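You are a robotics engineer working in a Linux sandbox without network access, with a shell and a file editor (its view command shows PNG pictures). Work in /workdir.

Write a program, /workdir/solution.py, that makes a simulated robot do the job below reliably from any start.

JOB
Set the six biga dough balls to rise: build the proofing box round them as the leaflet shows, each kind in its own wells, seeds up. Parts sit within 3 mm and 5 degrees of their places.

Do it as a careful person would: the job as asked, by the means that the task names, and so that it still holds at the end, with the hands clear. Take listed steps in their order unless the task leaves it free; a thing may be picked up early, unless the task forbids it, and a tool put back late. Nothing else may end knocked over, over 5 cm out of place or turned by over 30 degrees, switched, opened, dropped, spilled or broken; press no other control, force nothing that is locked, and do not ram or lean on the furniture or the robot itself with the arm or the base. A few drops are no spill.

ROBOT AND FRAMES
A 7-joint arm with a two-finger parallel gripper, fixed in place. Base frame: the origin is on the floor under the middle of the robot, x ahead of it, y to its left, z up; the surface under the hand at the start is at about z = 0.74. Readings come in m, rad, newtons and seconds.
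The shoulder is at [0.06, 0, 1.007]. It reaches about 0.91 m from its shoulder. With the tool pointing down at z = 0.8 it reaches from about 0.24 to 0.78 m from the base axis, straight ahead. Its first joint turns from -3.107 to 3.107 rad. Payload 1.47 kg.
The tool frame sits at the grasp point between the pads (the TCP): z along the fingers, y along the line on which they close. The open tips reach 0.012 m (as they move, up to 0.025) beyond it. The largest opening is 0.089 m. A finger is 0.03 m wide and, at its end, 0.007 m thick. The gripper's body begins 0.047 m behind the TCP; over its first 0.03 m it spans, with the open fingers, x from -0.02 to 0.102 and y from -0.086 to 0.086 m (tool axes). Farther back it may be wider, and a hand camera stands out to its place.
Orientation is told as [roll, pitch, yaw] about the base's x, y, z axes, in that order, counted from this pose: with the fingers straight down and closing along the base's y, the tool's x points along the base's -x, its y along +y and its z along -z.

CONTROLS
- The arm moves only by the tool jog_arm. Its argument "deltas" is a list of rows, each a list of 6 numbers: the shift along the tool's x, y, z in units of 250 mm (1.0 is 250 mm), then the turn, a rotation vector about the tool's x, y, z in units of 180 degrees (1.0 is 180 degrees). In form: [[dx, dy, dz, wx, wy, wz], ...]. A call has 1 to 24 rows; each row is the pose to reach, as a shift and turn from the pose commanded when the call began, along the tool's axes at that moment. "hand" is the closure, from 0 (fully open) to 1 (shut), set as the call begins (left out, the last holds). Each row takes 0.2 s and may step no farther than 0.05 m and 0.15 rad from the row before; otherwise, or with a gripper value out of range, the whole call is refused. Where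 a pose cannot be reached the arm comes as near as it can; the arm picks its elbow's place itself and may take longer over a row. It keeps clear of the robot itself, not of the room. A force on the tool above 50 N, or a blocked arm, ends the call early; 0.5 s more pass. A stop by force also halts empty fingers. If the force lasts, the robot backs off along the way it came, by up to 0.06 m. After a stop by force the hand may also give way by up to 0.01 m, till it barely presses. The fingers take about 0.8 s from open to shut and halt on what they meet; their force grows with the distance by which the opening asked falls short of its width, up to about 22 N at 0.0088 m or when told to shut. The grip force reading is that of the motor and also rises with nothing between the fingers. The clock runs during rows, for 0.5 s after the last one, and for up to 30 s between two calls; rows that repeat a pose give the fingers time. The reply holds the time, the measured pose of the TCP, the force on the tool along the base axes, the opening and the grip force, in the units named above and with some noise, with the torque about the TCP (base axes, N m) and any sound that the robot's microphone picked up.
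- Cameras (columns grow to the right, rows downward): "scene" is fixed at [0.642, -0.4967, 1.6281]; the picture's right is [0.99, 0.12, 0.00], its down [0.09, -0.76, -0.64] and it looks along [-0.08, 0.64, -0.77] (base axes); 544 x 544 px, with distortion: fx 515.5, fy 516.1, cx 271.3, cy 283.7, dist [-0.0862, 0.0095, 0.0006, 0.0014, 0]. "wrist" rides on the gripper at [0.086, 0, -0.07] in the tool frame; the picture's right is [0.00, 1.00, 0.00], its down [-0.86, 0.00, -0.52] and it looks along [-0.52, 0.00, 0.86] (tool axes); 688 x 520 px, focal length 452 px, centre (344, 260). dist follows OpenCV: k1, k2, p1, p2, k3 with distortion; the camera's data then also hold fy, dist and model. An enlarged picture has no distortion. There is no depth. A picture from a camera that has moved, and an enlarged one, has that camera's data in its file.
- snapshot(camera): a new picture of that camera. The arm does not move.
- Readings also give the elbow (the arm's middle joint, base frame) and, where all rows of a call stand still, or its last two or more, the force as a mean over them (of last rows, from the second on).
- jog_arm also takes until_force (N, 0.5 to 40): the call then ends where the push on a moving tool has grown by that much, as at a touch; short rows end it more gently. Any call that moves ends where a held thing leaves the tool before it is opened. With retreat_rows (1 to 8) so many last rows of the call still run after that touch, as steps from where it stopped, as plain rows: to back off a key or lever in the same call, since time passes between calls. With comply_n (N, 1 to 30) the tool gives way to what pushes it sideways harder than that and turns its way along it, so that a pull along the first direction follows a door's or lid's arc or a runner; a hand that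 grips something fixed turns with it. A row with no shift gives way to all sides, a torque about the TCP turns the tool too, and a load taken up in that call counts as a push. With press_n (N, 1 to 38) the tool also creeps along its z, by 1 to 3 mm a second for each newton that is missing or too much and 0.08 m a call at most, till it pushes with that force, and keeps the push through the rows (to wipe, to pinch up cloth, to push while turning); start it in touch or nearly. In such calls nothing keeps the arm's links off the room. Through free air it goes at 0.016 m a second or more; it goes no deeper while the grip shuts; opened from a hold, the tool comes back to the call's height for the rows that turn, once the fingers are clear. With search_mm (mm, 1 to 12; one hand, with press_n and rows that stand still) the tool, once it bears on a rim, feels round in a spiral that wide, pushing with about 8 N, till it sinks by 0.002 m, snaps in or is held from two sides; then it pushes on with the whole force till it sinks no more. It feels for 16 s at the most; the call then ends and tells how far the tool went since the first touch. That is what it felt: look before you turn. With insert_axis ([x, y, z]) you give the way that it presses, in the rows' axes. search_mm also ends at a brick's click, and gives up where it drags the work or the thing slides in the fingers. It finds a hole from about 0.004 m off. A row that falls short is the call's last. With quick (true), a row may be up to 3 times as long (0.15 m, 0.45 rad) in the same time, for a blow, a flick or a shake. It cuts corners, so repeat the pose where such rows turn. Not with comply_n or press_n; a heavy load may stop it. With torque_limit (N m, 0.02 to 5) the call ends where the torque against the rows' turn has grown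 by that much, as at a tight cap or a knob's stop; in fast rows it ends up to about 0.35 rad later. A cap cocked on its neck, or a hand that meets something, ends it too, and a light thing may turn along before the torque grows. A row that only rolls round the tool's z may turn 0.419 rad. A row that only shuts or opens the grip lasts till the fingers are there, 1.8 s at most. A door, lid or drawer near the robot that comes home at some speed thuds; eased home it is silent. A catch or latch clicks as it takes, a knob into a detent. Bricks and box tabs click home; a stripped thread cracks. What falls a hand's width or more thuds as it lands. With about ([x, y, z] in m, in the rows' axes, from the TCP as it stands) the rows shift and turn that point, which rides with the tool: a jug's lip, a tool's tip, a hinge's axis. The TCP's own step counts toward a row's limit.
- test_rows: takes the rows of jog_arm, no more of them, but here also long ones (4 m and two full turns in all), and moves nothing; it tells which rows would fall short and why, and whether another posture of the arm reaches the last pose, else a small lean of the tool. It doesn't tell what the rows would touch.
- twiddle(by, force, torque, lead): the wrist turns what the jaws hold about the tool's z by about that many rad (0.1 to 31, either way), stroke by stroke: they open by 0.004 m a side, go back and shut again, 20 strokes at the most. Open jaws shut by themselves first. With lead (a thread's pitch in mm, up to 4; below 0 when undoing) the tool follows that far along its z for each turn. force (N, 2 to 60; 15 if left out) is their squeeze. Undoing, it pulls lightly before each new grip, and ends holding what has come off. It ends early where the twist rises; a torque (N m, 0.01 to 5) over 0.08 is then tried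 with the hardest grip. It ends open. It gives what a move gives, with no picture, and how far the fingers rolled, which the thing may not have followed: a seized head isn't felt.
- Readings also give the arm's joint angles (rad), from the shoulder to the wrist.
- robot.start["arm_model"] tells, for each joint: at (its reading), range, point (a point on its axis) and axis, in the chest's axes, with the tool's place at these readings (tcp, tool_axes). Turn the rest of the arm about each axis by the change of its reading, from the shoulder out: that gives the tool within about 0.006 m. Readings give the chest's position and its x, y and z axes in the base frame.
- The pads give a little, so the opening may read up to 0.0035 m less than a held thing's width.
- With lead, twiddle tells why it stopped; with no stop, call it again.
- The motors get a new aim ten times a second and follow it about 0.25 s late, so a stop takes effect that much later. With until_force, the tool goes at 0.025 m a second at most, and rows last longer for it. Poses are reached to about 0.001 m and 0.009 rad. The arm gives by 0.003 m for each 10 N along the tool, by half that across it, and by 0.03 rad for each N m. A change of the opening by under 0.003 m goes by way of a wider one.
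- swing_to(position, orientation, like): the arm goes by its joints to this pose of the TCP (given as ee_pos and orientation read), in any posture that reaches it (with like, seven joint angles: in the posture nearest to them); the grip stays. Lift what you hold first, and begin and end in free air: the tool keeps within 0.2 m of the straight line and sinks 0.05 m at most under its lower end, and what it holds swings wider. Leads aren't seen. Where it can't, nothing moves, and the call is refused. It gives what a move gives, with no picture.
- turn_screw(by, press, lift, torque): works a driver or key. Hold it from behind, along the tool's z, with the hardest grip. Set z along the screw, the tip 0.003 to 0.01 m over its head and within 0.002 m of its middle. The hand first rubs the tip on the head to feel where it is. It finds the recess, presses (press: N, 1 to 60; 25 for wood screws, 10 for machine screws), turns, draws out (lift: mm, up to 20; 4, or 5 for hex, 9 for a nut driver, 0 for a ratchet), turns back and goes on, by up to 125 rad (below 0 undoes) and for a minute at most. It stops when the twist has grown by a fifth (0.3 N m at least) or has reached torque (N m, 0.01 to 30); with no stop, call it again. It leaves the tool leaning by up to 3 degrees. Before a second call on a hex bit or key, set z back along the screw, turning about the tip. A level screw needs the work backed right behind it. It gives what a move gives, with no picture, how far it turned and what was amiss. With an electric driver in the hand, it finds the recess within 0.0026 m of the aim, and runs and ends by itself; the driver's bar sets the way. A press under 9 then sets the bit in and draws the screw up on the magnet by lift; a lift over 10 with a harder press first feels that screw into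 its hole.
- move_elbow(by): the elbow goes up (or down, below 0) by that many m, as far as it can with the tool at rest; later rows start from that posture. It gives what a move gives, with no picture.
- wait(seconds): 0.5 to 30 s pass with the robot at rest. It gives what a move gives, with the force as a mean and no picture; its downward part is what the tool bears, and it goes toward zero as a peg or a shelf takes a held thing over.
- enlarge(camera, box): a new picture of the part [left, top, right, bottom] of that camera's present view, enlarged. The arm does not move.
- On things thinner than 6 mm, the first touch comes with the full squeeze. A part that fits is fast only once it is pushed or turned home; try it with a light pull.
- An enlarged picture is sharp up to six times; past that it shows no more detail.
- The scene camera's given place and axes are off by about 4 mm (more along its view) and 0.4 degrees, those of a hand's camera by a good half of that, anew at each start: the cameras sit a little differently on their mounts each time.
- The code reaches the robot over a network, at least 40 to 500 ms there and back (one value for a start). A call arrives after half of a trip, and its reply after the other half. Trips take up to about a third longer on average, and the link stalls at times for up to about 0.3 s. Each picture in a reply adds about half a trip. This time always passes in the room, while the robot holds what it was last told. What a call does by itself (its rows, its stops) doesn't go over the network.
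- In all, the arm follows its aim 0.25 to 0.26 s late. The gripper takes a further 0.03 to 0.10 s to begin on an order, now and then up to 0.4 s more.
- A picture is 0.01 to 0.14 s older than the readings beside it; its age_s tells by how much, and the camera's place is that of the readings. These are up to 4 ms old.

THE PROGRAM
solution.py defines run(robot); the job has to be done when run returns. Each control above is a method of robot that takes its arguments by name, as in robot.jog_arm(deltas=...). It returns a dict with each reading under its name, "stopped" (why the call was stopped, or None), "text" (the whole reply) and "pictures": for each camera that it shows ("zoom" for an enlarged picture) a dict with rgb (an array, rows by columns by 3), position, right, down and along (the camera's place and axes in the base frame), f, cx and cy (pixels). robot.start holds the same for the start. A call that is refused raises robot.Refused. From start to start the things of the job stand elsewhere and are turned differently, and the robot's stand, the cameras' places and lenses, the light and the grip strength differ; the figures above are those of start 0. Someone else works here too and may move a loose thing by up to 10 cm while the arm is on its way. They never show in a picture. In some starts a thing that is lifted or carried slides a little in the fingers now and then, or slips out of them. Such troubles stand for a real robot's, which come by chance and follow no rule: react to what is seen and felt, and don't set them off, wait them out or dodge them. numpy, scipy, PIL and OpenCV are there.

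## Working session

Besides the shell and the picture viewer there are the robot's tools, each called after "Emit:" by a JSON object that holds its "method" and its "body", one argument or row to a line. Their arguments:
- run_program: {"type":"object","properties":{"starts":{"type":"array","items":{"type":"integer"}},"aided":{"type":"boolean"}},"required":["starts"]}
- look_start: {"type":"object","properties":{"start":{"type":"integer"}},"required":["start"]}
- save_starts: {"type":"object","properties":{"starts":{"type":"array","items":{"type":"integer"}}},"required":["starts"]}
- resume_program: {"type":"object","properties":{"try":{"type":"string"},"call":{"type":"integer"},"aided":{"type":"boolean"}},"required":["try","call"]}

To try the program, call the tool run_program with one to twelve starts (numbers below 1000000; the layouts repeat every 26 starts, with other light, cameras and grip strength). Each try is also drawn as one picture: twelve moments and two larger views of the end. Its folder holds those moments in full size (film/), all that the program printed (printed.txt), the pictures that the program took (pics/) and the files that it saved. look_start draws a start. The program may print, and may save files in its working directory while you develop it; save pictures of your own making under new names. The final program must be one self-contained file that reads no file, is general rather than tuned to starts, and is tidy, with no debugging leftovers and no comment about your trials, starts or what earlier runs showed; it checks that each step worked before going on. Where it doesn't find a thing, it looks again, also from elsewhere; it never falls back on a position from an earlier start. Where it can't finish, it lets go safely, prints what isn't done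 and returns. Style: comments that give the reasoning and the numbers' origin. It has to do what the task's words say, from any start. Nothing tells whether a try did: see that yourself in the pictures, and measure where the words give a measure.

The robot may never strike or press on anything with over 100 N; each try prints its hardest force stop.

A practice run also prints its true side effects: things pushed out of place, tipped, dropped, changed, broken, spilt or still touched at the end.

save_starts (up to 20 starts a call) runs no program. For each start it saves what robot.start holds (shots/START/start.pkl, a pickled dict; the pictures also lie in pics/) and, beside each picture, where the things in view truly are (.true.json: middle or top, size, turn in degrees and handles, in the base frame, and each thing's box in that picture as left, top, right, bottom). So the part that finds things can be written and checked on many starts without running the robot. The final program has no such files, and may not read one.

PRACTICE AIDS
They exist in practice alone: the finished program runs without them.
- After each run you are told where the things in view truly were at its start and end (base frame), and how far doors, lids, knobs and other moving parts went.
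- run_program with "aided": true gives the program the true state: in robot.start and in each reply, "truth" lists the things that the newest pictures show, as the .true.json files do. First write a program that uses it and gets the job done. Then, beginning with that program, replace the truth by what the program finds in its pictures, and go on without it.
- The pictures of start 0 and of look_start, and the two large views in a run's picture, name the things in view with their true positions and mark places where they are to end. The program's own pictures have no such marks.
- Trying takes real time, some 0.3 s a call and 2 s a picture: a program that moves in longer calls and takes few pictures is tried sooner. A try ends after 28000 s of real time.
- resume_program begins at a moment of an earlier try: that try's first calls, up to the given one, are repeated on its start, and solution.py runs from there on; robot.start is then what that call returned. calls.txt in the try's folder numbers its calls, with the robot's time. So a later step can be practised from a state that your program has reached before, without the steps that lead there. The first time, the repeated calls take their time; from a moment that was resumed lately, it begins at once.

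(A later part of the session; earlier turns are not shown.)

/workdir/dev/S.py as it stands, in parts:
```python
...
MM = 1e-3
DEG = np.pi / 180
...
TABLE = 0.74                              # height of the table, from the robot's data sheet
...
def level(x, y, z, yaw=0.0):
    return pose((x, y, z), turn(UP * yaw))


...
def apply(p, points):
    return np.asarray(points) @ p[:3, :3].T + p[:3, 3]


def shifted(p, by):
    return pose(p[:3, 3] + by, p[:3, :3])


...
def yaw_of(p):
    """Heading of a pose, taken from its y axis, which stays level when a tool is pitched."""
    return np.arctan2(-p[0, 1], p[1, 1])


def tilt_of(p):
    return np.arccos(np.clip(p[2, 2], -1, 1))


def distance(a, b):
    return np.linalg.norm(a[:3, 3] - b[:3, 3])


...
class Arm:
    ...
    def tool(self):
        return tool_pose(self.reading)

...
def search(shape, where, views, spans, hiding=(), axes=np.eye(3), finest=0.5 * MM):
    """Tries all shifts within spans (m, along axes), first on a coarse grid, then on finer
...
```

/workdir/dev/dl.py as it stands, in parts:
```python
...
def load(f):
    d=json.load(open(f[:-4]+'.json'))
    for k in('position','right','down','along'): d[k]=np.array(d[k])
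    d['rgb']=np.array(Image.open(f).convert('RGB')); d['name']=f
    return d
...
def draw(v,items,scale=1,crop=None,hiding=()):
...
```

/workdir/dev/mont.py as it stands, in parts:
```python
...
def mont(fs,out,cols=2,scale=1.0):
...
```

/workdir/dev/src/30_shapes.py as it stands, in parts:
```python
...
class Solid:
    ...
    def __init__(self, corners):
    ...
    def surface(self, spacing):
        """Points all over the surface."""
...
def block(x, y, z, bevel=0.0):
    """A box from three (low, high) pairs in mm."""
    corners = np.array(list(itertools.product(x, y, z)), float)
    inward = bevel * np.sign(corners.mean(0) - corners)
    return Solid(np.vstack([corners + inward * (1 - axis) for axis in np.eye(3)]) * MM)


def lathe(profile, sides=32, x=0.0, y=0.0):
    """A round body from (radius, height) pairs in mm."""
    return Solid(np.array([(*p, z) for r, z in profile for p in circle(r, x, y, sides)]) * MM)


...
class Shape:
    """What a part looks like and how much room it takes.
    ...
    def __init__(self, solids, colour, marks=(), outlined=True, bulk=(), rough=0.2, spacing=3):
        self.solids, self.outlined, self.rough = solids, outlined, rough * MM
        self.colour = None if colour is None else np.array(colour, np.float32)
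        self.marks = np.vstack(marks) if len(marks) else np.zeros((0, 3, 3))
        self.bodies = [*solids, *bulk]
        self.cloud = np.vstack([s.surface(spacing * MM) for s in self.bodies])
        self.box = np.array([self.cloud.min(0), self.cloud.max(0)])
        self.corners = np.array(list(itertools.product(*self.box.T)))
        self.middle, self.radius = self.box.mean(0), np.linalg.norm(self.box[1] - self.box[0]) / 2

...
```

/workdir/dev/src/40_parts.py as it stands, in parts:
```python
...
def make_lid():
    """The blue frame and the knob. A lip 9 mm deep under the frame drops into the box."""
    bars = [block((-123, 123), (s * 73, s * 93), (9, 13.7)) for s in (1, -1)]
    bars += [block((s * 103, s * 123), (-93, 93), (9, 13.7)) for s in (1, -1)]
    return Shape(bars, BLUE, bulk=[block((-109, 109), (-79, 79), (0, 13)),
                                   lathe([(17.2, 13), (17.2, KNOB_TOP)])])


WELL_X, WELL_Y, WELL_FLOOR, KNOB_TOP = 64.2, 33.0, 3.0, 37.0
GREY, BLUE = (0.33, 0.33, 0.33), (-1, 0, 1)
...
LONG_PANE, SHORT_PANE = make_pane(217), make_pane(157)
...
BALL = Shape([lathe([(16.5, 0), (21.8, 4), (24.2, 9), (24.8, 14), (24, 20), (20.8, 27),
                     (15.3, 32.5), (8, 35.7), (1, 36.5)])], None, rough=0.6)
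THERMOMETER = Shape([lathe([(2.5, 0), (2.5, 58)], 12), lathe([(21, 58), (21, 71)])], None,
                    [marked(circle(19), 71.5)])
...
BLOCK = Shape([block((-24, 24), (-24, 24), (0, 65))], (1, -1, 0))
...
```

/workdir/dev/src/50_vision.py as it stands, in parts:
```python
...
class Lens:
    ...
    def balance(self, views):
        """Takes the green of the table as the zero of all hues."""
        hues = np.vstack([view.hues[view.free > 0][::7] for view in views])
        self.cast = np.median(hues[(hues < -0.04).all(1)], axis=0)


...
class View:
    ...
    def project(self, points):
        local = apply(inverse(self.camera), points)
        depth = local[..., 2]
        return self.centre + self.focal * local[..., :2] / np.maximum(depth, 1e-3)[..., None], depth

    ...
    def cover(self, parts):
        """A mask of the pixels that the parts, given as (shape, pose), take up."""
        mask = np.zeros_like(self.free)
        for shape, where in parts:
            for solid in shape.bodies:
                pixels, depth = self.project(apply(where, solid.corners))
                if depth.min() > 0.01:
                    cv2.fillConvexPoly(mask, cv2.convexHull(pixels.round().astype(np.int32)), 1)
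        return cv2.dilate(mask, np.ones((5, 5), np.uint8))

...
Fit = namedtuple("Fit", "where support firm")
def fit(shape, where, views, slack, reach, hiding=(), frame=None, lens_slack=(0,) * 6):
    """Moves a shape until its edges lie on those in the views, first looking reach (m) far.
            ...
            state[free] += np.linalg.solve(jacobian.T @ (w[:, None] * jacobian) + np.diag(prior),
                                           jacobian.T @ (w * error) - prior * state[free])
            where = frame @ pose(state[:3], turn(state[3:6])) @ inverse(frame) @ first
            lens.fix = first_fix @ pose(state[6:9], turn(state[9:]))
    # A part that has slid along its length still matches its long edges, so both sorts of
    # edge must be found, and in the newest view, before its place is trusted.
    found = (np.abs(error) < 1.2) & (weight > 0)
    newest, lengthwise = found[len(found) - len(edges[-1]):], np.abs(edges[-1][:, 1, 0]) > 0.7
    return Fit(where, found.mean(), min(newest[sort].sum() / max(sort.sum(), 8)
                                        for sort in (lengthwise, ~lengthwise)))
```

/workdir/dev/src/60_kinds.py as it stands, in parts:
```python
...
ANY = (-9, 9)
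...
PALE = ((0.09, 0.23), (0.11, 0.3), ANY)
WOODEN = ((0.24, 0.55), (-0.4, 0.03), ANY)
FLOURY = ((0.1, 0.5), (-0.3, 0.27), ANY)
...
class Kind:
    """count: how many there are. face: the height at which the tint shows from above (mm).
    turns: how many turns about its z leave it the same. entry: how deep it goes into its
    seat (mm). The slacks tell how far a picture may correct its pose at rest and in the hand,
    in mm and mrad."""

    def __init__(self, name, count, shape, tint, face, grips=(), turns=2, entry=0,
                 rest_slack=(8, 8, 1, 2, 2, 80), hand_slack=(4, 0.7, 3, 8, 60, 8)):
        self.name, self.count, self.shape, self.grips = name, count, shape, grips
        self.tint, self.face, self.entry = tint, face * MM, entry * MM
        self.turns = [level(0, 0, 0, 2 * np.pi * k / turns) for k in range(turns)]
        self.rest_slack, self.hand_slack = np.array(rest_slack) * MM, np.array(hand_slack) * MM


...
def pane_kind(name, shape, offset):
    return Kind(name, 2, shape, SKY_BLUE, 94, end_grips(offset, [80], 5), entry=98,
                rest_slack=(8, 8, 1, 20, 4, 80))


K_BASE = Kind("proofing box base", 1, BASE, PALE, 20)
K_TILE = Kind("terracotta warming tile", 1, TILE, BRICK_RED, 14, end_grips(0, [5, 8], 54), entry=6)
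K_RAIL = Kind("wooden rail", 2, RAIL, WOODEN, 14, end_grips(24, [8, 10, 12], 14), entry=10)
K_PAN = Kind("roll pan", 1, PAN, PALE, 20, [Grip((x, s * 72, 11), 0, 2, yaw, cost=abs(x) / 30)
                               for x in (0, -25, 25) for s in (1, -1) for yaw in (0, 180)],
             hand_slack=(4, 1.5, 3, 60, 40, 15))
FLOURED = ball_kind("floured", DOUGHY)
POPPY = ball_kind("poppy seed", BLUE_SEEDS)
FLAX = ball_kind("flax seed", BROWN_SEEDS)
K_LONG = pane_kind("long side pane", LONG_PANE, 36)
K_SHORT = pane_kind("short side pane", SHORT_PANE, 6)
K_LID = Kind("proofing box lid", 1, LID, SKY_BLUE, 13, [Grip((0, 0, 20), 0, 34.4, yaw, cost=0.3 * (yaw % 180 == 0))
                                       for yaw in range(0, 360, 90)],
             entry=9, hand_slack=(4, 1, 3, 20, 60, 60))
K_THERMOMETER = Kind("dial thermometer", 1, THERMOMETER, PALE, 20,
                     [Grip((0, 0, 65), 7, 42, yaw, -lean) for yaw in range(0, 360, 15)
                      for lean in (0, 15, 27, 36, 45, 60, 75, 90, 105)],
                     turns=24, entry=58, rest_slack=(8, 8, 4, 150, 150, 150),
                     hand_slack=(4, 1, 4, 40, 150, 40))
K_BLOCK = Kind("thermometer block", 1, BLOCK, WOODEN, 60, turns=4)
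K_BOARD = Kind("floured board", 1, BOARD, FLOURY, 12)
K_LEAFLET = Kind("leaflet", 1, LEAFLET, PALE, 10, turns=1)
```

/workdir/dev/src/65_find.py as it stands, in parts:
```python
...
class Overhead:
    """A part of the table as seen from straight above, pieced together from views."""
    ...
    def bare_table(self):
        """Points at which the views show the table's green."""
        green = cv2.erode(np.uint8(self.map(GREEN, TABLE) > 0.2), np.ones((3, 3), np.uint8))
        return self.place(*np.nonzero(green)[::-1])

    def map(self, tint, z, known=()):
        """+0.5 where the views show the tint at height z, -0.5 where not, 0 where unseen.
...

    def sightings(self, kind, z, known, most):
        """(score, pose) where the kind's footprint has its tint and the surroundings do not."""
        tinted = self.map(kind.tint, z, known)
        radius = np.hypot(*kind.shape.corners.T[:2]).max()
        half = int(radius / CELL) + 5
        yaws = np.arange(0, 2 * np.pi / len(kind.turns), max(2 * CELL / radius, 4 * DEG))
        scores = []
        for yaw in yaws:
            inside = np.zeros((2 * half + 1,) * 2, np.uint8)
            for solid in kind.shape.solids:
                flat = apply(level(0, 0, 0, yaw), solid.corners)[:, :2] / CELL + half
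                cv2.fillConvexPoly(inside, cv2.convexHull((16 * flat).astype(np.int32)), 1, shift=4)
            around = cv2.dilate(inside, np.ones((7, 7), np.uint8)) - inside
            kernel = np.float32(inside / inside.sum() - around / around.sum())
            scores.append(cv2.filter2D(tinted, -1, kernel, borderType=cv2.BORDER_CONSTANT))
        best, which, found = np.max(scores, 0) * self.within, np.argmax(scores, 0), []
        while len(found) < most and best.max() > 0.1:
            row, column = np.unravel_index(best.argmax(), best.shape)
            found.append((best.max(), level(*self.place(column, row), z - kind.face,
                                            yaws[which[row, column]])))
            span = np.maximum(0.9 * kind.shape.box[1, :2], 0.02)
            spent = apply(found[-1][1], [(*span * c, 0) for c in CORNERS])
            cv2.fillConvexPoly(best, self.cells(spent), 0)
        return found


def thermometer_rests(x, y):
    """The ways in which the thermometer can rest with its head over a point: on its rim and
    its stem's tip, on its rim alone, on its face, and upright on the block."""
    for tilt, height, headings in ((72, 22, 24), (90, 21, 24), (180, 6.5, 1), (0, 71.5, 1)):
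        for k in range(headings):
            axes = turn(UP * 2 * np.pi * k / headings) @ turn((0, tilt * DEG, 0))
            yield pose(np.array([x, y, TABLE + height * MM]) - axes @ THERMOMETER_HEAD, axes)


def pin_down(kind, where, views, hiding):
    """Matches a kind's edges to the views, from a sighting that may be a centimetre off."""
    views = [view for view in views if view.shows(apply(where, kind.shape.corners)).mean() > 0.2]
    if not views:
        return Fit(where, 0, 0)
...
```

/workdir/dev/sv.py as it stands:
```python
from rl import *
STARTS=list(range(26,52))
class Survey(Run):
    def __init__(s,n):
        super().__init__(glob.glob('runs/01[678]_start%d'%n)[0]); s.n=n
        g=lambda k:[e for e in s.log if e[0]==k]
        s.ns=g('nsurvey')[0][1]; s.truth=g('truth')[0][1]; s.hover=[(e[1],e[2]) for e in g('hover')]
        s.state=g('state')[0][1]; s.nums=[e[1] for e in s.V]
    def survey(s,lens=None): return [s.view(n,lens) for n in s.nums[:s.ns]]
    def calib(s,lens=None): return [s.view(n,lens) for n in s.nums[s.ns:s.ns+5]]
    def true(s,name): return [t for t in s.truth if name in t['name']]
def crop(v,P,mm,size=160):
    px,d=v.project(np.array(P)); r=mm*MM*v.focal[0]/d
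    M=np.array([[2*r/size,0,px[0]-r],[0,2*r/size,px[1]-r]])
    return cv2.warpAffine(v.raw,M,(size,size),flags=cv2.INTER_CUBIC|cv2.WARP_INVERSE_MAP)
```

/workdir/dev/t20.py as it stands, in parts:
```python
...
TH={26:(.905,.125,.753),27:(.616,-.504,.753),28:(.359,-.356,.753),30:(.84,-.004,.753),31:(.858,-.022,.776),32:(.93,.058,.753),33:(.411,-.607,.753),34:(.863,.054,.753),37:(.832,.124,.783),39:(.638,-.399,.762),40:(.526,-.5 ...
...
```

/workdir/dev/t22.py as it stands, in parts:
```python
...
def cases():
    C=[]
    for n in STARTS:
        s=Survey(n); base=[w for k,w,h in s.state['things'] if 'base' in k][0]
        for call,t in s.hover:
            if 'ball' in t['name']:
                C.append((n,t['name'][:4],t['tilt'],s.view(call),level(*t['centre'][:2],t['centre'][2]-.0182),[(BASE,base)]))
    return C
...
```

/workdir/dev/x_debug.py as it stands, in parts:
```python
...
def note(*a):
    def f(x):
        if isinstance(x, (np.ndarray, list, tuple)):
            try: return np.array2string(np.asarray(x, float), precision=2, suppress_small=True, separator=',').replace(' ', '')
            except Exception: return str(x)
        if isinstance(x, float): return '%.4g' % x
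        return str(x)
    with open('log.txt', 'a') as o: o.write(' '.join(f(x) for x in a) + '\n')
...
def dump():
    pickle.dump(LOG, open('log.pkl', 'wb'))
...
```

```bash
cd /workdir && python3 - <<'E'
p='/workdir/dev/src/50_vision.py'; s=open(p).read()
s=s.replace('for solid in shape.bodies:','for solid in shape.solids:')
s=s.replace('''    return Fit(where, found.mean(), min(newest[sort].sum() / max(sort.sum(), 8)
                                        for sort in (lengthwise, ~lengthwise)))''','''    firm = min(newest[sort].sum() / max(sort.sum(), 8) for sort in (lengthwise, ~lengthwise))
    return Fit(where, found.sum() / max(len(found), 100), firm)''')
open(p,'w').write(s)
p='/workdir/dev/src/30_shapes.py'; s=open(p).read()
s=s.replace('''        self.bodies = [*solids, *bulk]
        self.cloud = np.vstack([s.surface(spacing * MM) for s in self.bodies])
''','''        self.cloud = np.vstack([s.surface(spacing * MM) for s in [*solids, *bulk]])
''')
open(p,'w').write(s)
p='/workdir/dev/src/40_parts.py'; s=open(p).read()
s=s.replace('''    return Shape(bars, BLUE, bulk=[block((-109, 109), (-79, 79), (0, 13)),
                                   lathe([(17.2, 13), (17.2, KNOB_TOP)])])''','''    knob = lathe([(17.2, 13), (17.2, KNOB_TOP)], 12)
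    return Shape(bars + [knob], BLUE, bulk=[block((-109, 109), (-79, 79), (0, 13))])''').replace('KNOB_TOP)], 12)','KNOB_TOP)])')
open(p,'w').write(s)
p='/workdir/dev/src/60_kinds.py'; s=open(p).read()
s=s.replace('WOODEN = (','STEELY = ((0.03, 0.23), (0.05, 0.33), ANY)      # steel also mirrors some of the table\nWOODEN = (')
s=s.replace('THERMOMETER, PALE, 20','THERMOMETER, STEELY, 20').replace('BLOCK, WOODEN, 60','BLOCK, WOODEN, 45')
s=s.replace('''    def __init__(self, name, count, shape, tint, face, grips=(), turns=2, entry=0,
''','''    def __init__(self, name, count, shape, tint, face, grips=(), turns=2, entry=0, levels=(0,),
''').replace('''        self.turns = [level(''','''        self.levels = TABLE + np.array(levels) * MM
        self.turns = [level(''').replace('''face: the height at which the tint shows from above (mm).
    turns''','''face: the height at which the tint shows from above (mm).
    levels: the heights over the table at which it may stand (mm). turns''').replace('entry=98,','entry=98, levels=(8,),').replace('turns=24, entry=58,','turns=24, entry=58, levels=(0, 55),')
open(p,'w').write(s)
p='/workdir/dev/src/65_find.py'; s=open(p).read()
s=s.replace('''    def sightings(self, kind, z, known, most):''','''    def sightings(self, kind, z, known, most):''').replace('self.map(kind.tint, z, known)','self.map(kind.tint, z + kind.face, known)').replace('z - kind.face,\n                                            yaws','z, yaws')
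s=s.replace('''        return found


def thermometer_rests''','''        return found

    def identify(self, kind, known, count):
        """The poses of up to count things of a kind, the surest first."""
        spare = 8 if kind is FLOURED else 2         # flour on the board has the same tint
        matches = [(tinted, pin_down(kind, where, self.views, known)) for z in kind.levels
                   for tinted, where in self.sightings(kind, z, known, count + spare)]
        found = []
        for tinted, match in sorted(matches, key=lambda m: -m[0] - 2 * m[1].support):
            note("   cand", kind.name, tinted, match.support, match.where[:3, 3] / MM)
            if match.support > 0.5 and all(distance(match.where, w) > 0.03 for w in found):
                found.append(match.where)
        return found[:count]


def thermometer_rests''')
open(p,'w').write(s)
E
python3 dev/build.py dev/x_debug.py dev/x_aided.py
cat > dev/t23.py <<'E'
from sv import *
from t20 import TH
import sys,time
KS=[K_BASE,K_PAN,K_LID,K_TILE,K_LEAFLET,K_LONG,K_SHORT,K_RAIL,POPPY,FLAX,FLOURED,K_BOARD,K_BLOCK,K_THERMOMETER]
C=[]; S.note=lambda *a:C.append(a)
for n in [int(a) for a in sys.argv[1:]]:
    s=Survey(n); L=s.lens; vs=s.survey(L); L.balance(vs); o=Overhead(vs,Overhead(vs,np.array([(-.3,-1),(1.1,1)])).bare_table()); t0=time.time(); out=[]; known=[]; res=[]
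    for k in KS:
        T=[np.array(t['centre']) for t in s.true(k.name)] or ([np.array(TH[n])] if k is K_THERMOMETER and n in TH else [])
        C.clear(); ws=o.identify(k,[x for x in known if not(k is K_THERMOMETER and x[0] is BLOCK)],k.count)
        err=[min([np.linalg.norm(c-apply(w,k.shape.middle)) for c in T]+[9])/MM for w in ws]
        known+=[(k.shape,w) for w in ws]; res+=[(k.name,w) for w in ws]
        sc=[c[2]+2*c[3] for c in C]+[0,0]
        if len(ws)<k.count or (T and max(err)>4.5) or sc[k.count-1]-sc[k.count]<.25 or k is K_THERMOMETER:
            out.append(k.name[:9]+' e%s '%np.round(err)+' '.join('%d/%d'%(100*c[2],100*c[3]) for c in C[:k.count+1]))
    print(n,'%.0fs'%(time.time()-t0),' | '.join(out),flush=True)
    pickle.dump(res,open('/tmp/det%d.pkl'%n,'wb'))
E
cat > dev/par.sh <<'E'
#!/bin/bash
# par.sh script : runs it on all survey starts, in two halves
export OMP_NUM_THREADS=1 OPENBLAS_NUM_THREADS=1
python3 $1 $(seq 26 38) > /tmp/a.txt 2>&1 & python3 $1 $(seq 39 51) > /tmp/b.txt 2>&1; wait; cat /tmp/a.txt /tmp/b.txt
E
chmod +x dev/par.sh; dev/par.sh dev/t23.py
```

```text
Still running in the background as job /tmp/bash_jobs.1000/308ac3de5da2 (pid 4232).
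```

```bash
cd /workdir && cat /tmp/a.txt /tmp/b.txt; cat > dev/t25.py <<'E'
from sv import *
ims=[]
for n in STARTS:
    s=Survey(n); res=pickle.load(open('/tmp/det%d.pkl'%n,'rb')); w=[w for k,w in res if 'dial' in k]; b=[w for k,w in res if 'block' in k]
    if not w: ims.append(np.zeros((200,200,3),np.uint8)); continue
    c=apply(w[0],THERMOMETER.middle); v=min(s.survey(),key=lambda v:np.linalg.norm(v.project(c)[0]-(344,220)))
    a=draw(v,[(THERMOMETER,w[0])]+[(BLOCK,x) for x in b],2); a=np.pad(a,((100,100),(100,100),(0,0))); p=(v.project(c)[0]*2).astype(int).clip(0)
    I=Image.fromarray(a[p[1]:p[1]+200,p[0]:p[0]+200]); ImageDraw.Draw(I).text((2,2),'%d t%d r%.2f'%(n,tilt_of(w[0])/DEG,np.hypot(*c[:2])),fill='yellow'); ims.append(np.array(I))
mont(ims,'v/a.png',7,1)
E
python3 dev/t25.py
```

```text
26 60s dial ther e[2.] 77/74 36/58
27 42s floured d e[2. 7.] 83/76 82/73 43/49 | dial ther e[2.] 49/82 45/71
28 49s dial ther e[1.] 49/85 38/61
29 45s dial ther e[9000.] 46/86 42/67
30 51s thermomet e[9000.] 67/100 51/100 | dial ther e[1.] 42/89 37/75
31 47s dial ther e[1.] 85/77 77/62
32 44s dial ther e[2.] 70/88 58/61
33 48s dial ther e[2.] 43/82 49/65
34 38s proofing  e[] 11/16 | leaflet e[] 25/30 45/0 | long side e[] 25/25 22/17 22/13 | short sid e[] 33/22 23/14 29/9 | dial ther e[2.] 62/80 53/73
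35 50s dial ther e[9000.] 61/80 37/64
36 48s thermomet e[] 41/43 37/39 | dial ther e[9000.] 53/82 39/59
37 45s dial ther e[2.] 79/64 44/78
38 45s poppy see e[ 2. 14.] 78/65 73/63 19/19 | dial ther e[9000.] 51/91 68/82
39 51s dial ther e[1.] 45/74 39/63
40 47s floured d e[2. 2.] 83/83 40/59 43/45 | thermomet e[] 31/31 34/28 | dial ther e[11.] 78/69 42/76
41 48s dial ther e[1.] 77/86 45/58
42 50s floured d e[11.  2.] 82/77 59/59 39/51 | dial ther e[9000.] 76/75 41/56
43 56s floured d e[2. 2.] 76/81 50/56 44/47 | dial ther e[9000.] 42/84 29/84
44 56s thermomet e[9000.] 71/100 46/100 | dial ther e[9000.] 57/82 33/78
45 54s floured d e[  3. 119.] 81/67 58/46 43/53 | thermomet e[] 30/38 38/33 | dial ther e[9000.] 68/88 43/68
46 54s flax seed e[2. 5.] 69/78 50/67 23/9 | floured d e[ 2. 71.] 47/81 45/51 36/49 | thermomet e[] 42/36 33/37 | dial ther e[9000.] 54/92 33/71
47 47s flax seed e[2. 9.] 75/77 70/73 20/12 | dial ther e[9000.] 73/85 49/70
48 45s long side e[2.] 57/72 61/49 39/48 | short sid e[85.  2.] 66/59 49/66 44/68 | floured d e[2.] 73/78 51/47 42/48 | dial ther e[3.] 68/89 42/82
49 46s dial ther e[9000.] 49/82 38/68
50 50s dial ther e[1.] 74/80 41/84
51 36s proofing  e[]  | long side e[] 21/23 24/3 22/3 | short sid e[] 27/7 22/9 23/3 | wooden ra e[ 1. 61.] 78/98 42/74 72/54 | dial ther e[1.] 56/86 35/86
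```

View /workdir/v/a.png

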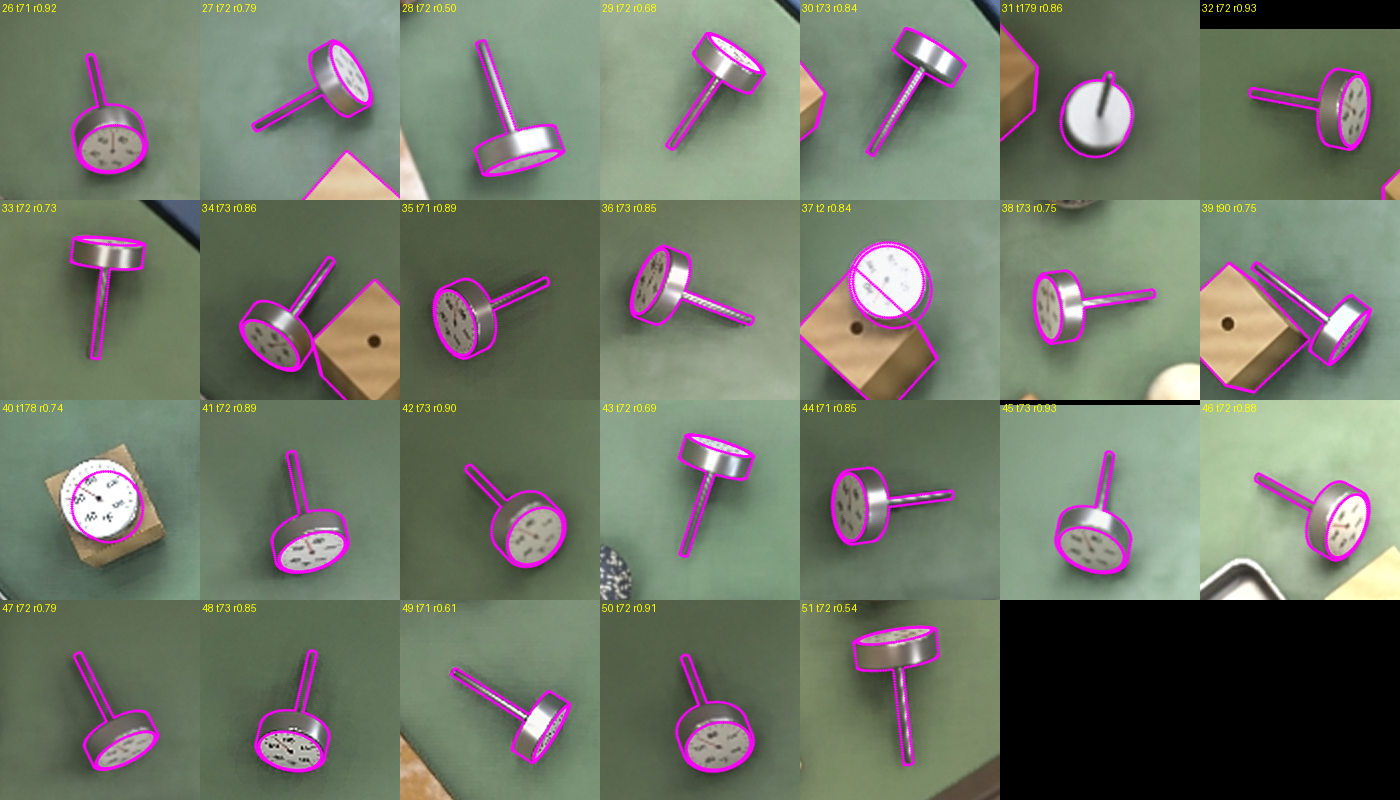

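```bash
cd /workdir && cat > dev/t26.py <<'E'
from t22 import *
rng=np.random.default_rng(0); R={}
for n,k,tilt,v,w,h in cases():
    r=search(BALL,shifted(w,np.r_[rng.normal(0,3,2),0]*MM),[v],(8*MM,8*MM,0),h)
    F=[]
    for a in rng.uniform(0,7,3):
        f=search(BALL,shifted(w,np.array([np.cos(a),np.sin(a),0])*rng.uniform(25,70)*MM),[v],(8*MM,8*MM,0),h); F.append(f.support)
    d=(r.where-w)[:3,3]/MM; d=v.tool[:3,:3].T@d
    R.setdefault((k,tilt>5),[]).append((d[0],d[1],r.support,max(F),n))
for k,r in sorted(R.items()):
    r=np.array(r); print(k,len(r),'dx %.1f+-%.1f dy %.1f+-%.1f'%(r[:,0].mean(),r[:,0].std(),r[:,1].mean(),r[:,1].std()),'true',np.sort(r[:,2])[[0,1,2,len(r)//2]],'false',np.sort(r[:,3])[[len(r)//2,-3,-2,-1]])
# rack
for n in (29,44,27):
    s=Survey(n); res=pickle.load(open('/tmp/det%d.pkl'%n,'rb')); ws=[w for k,w in res if 'pane' in k]
    c=np.mean([w[:3,3] for w in ws],0); best=[]
    for X in (52,55,58):
      for Y in (72,76,80):
        for Z in (22,26,30,34):
            sh=Shape([block((-X,X),(-Y,Y),(0,Z))],(1,0,-1),spacing=20)
            f=fit(sh,level(c[0],c[1],TABLE,yaw_of(ws[0])),s.survey()[3:6],(.003,.003,0,0,0,.02),.004,[(LONG_PANE if 'long' in k else SHORT_PANE,w) for k,w in res if 'pane' in k]); best.append((round(f.support,2),X,Y,Z))
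    print(sorted(best)[-4:])
E
python3 dev/t26.py
```

```text
('flax', False) 19 dx -1.0+-1.1 dy 0.0+-0.6 true [0.48 0.69 0.69 0.77] false [0.42 0.47 0.49 0.52]
('flax', True) 7 dx -0.8+-1.0 dy -0.7+-0.8 true [0.72 0.74 0.75 0.79] false [0.42 0.43 0.43 0.47]
('flou', False) 20 dx -0.7+-0.5 dy 0.0+-0.7 true [0.57 0.57 0.58 0.7 ] false [0.42 0.47 0.47 0.51]
('flou', True) 6 dx 0.4+-1.2 dy -0.0+-1.3 true [0.72 0.74 0.78 0.79] false [0.43 0.43 0.48 0.55]
('popp', False) 21 dx -0.9+-1.0 dy 0.2+-0.5 true [0.65 0.66 0.67 0.75] false [0.39 0.45 0.45 0.46]
('popp', True) 5 dx -2.1+-1.4 dy -0.2+-0.9 true [0.62 0.69 0.71 0.71] false [0.38 0.38 0.38 0.44]
[(np.float64(0.62), 55, 76, 30), (np.float64(0.63), 55, 76, 34), (np.float64(0.63), 58, 76, 30), (np.float64(0.69), 58, 76, 34)]
[(np.float64(0.63), 58, 72, 34), (np.float64(0.64), 58, 76, 34), (np.float64(0.65), 58, 80, 30), (np.float64(0.67), 58, 76, 26)]
[(np.float64(0.51), 55, 76, 22), (np.float64(0.54), 58, 76, 34), (np.float64(0.56), 58, 76, 22), (np.float64(0.58), 58, 76, 26)]
```

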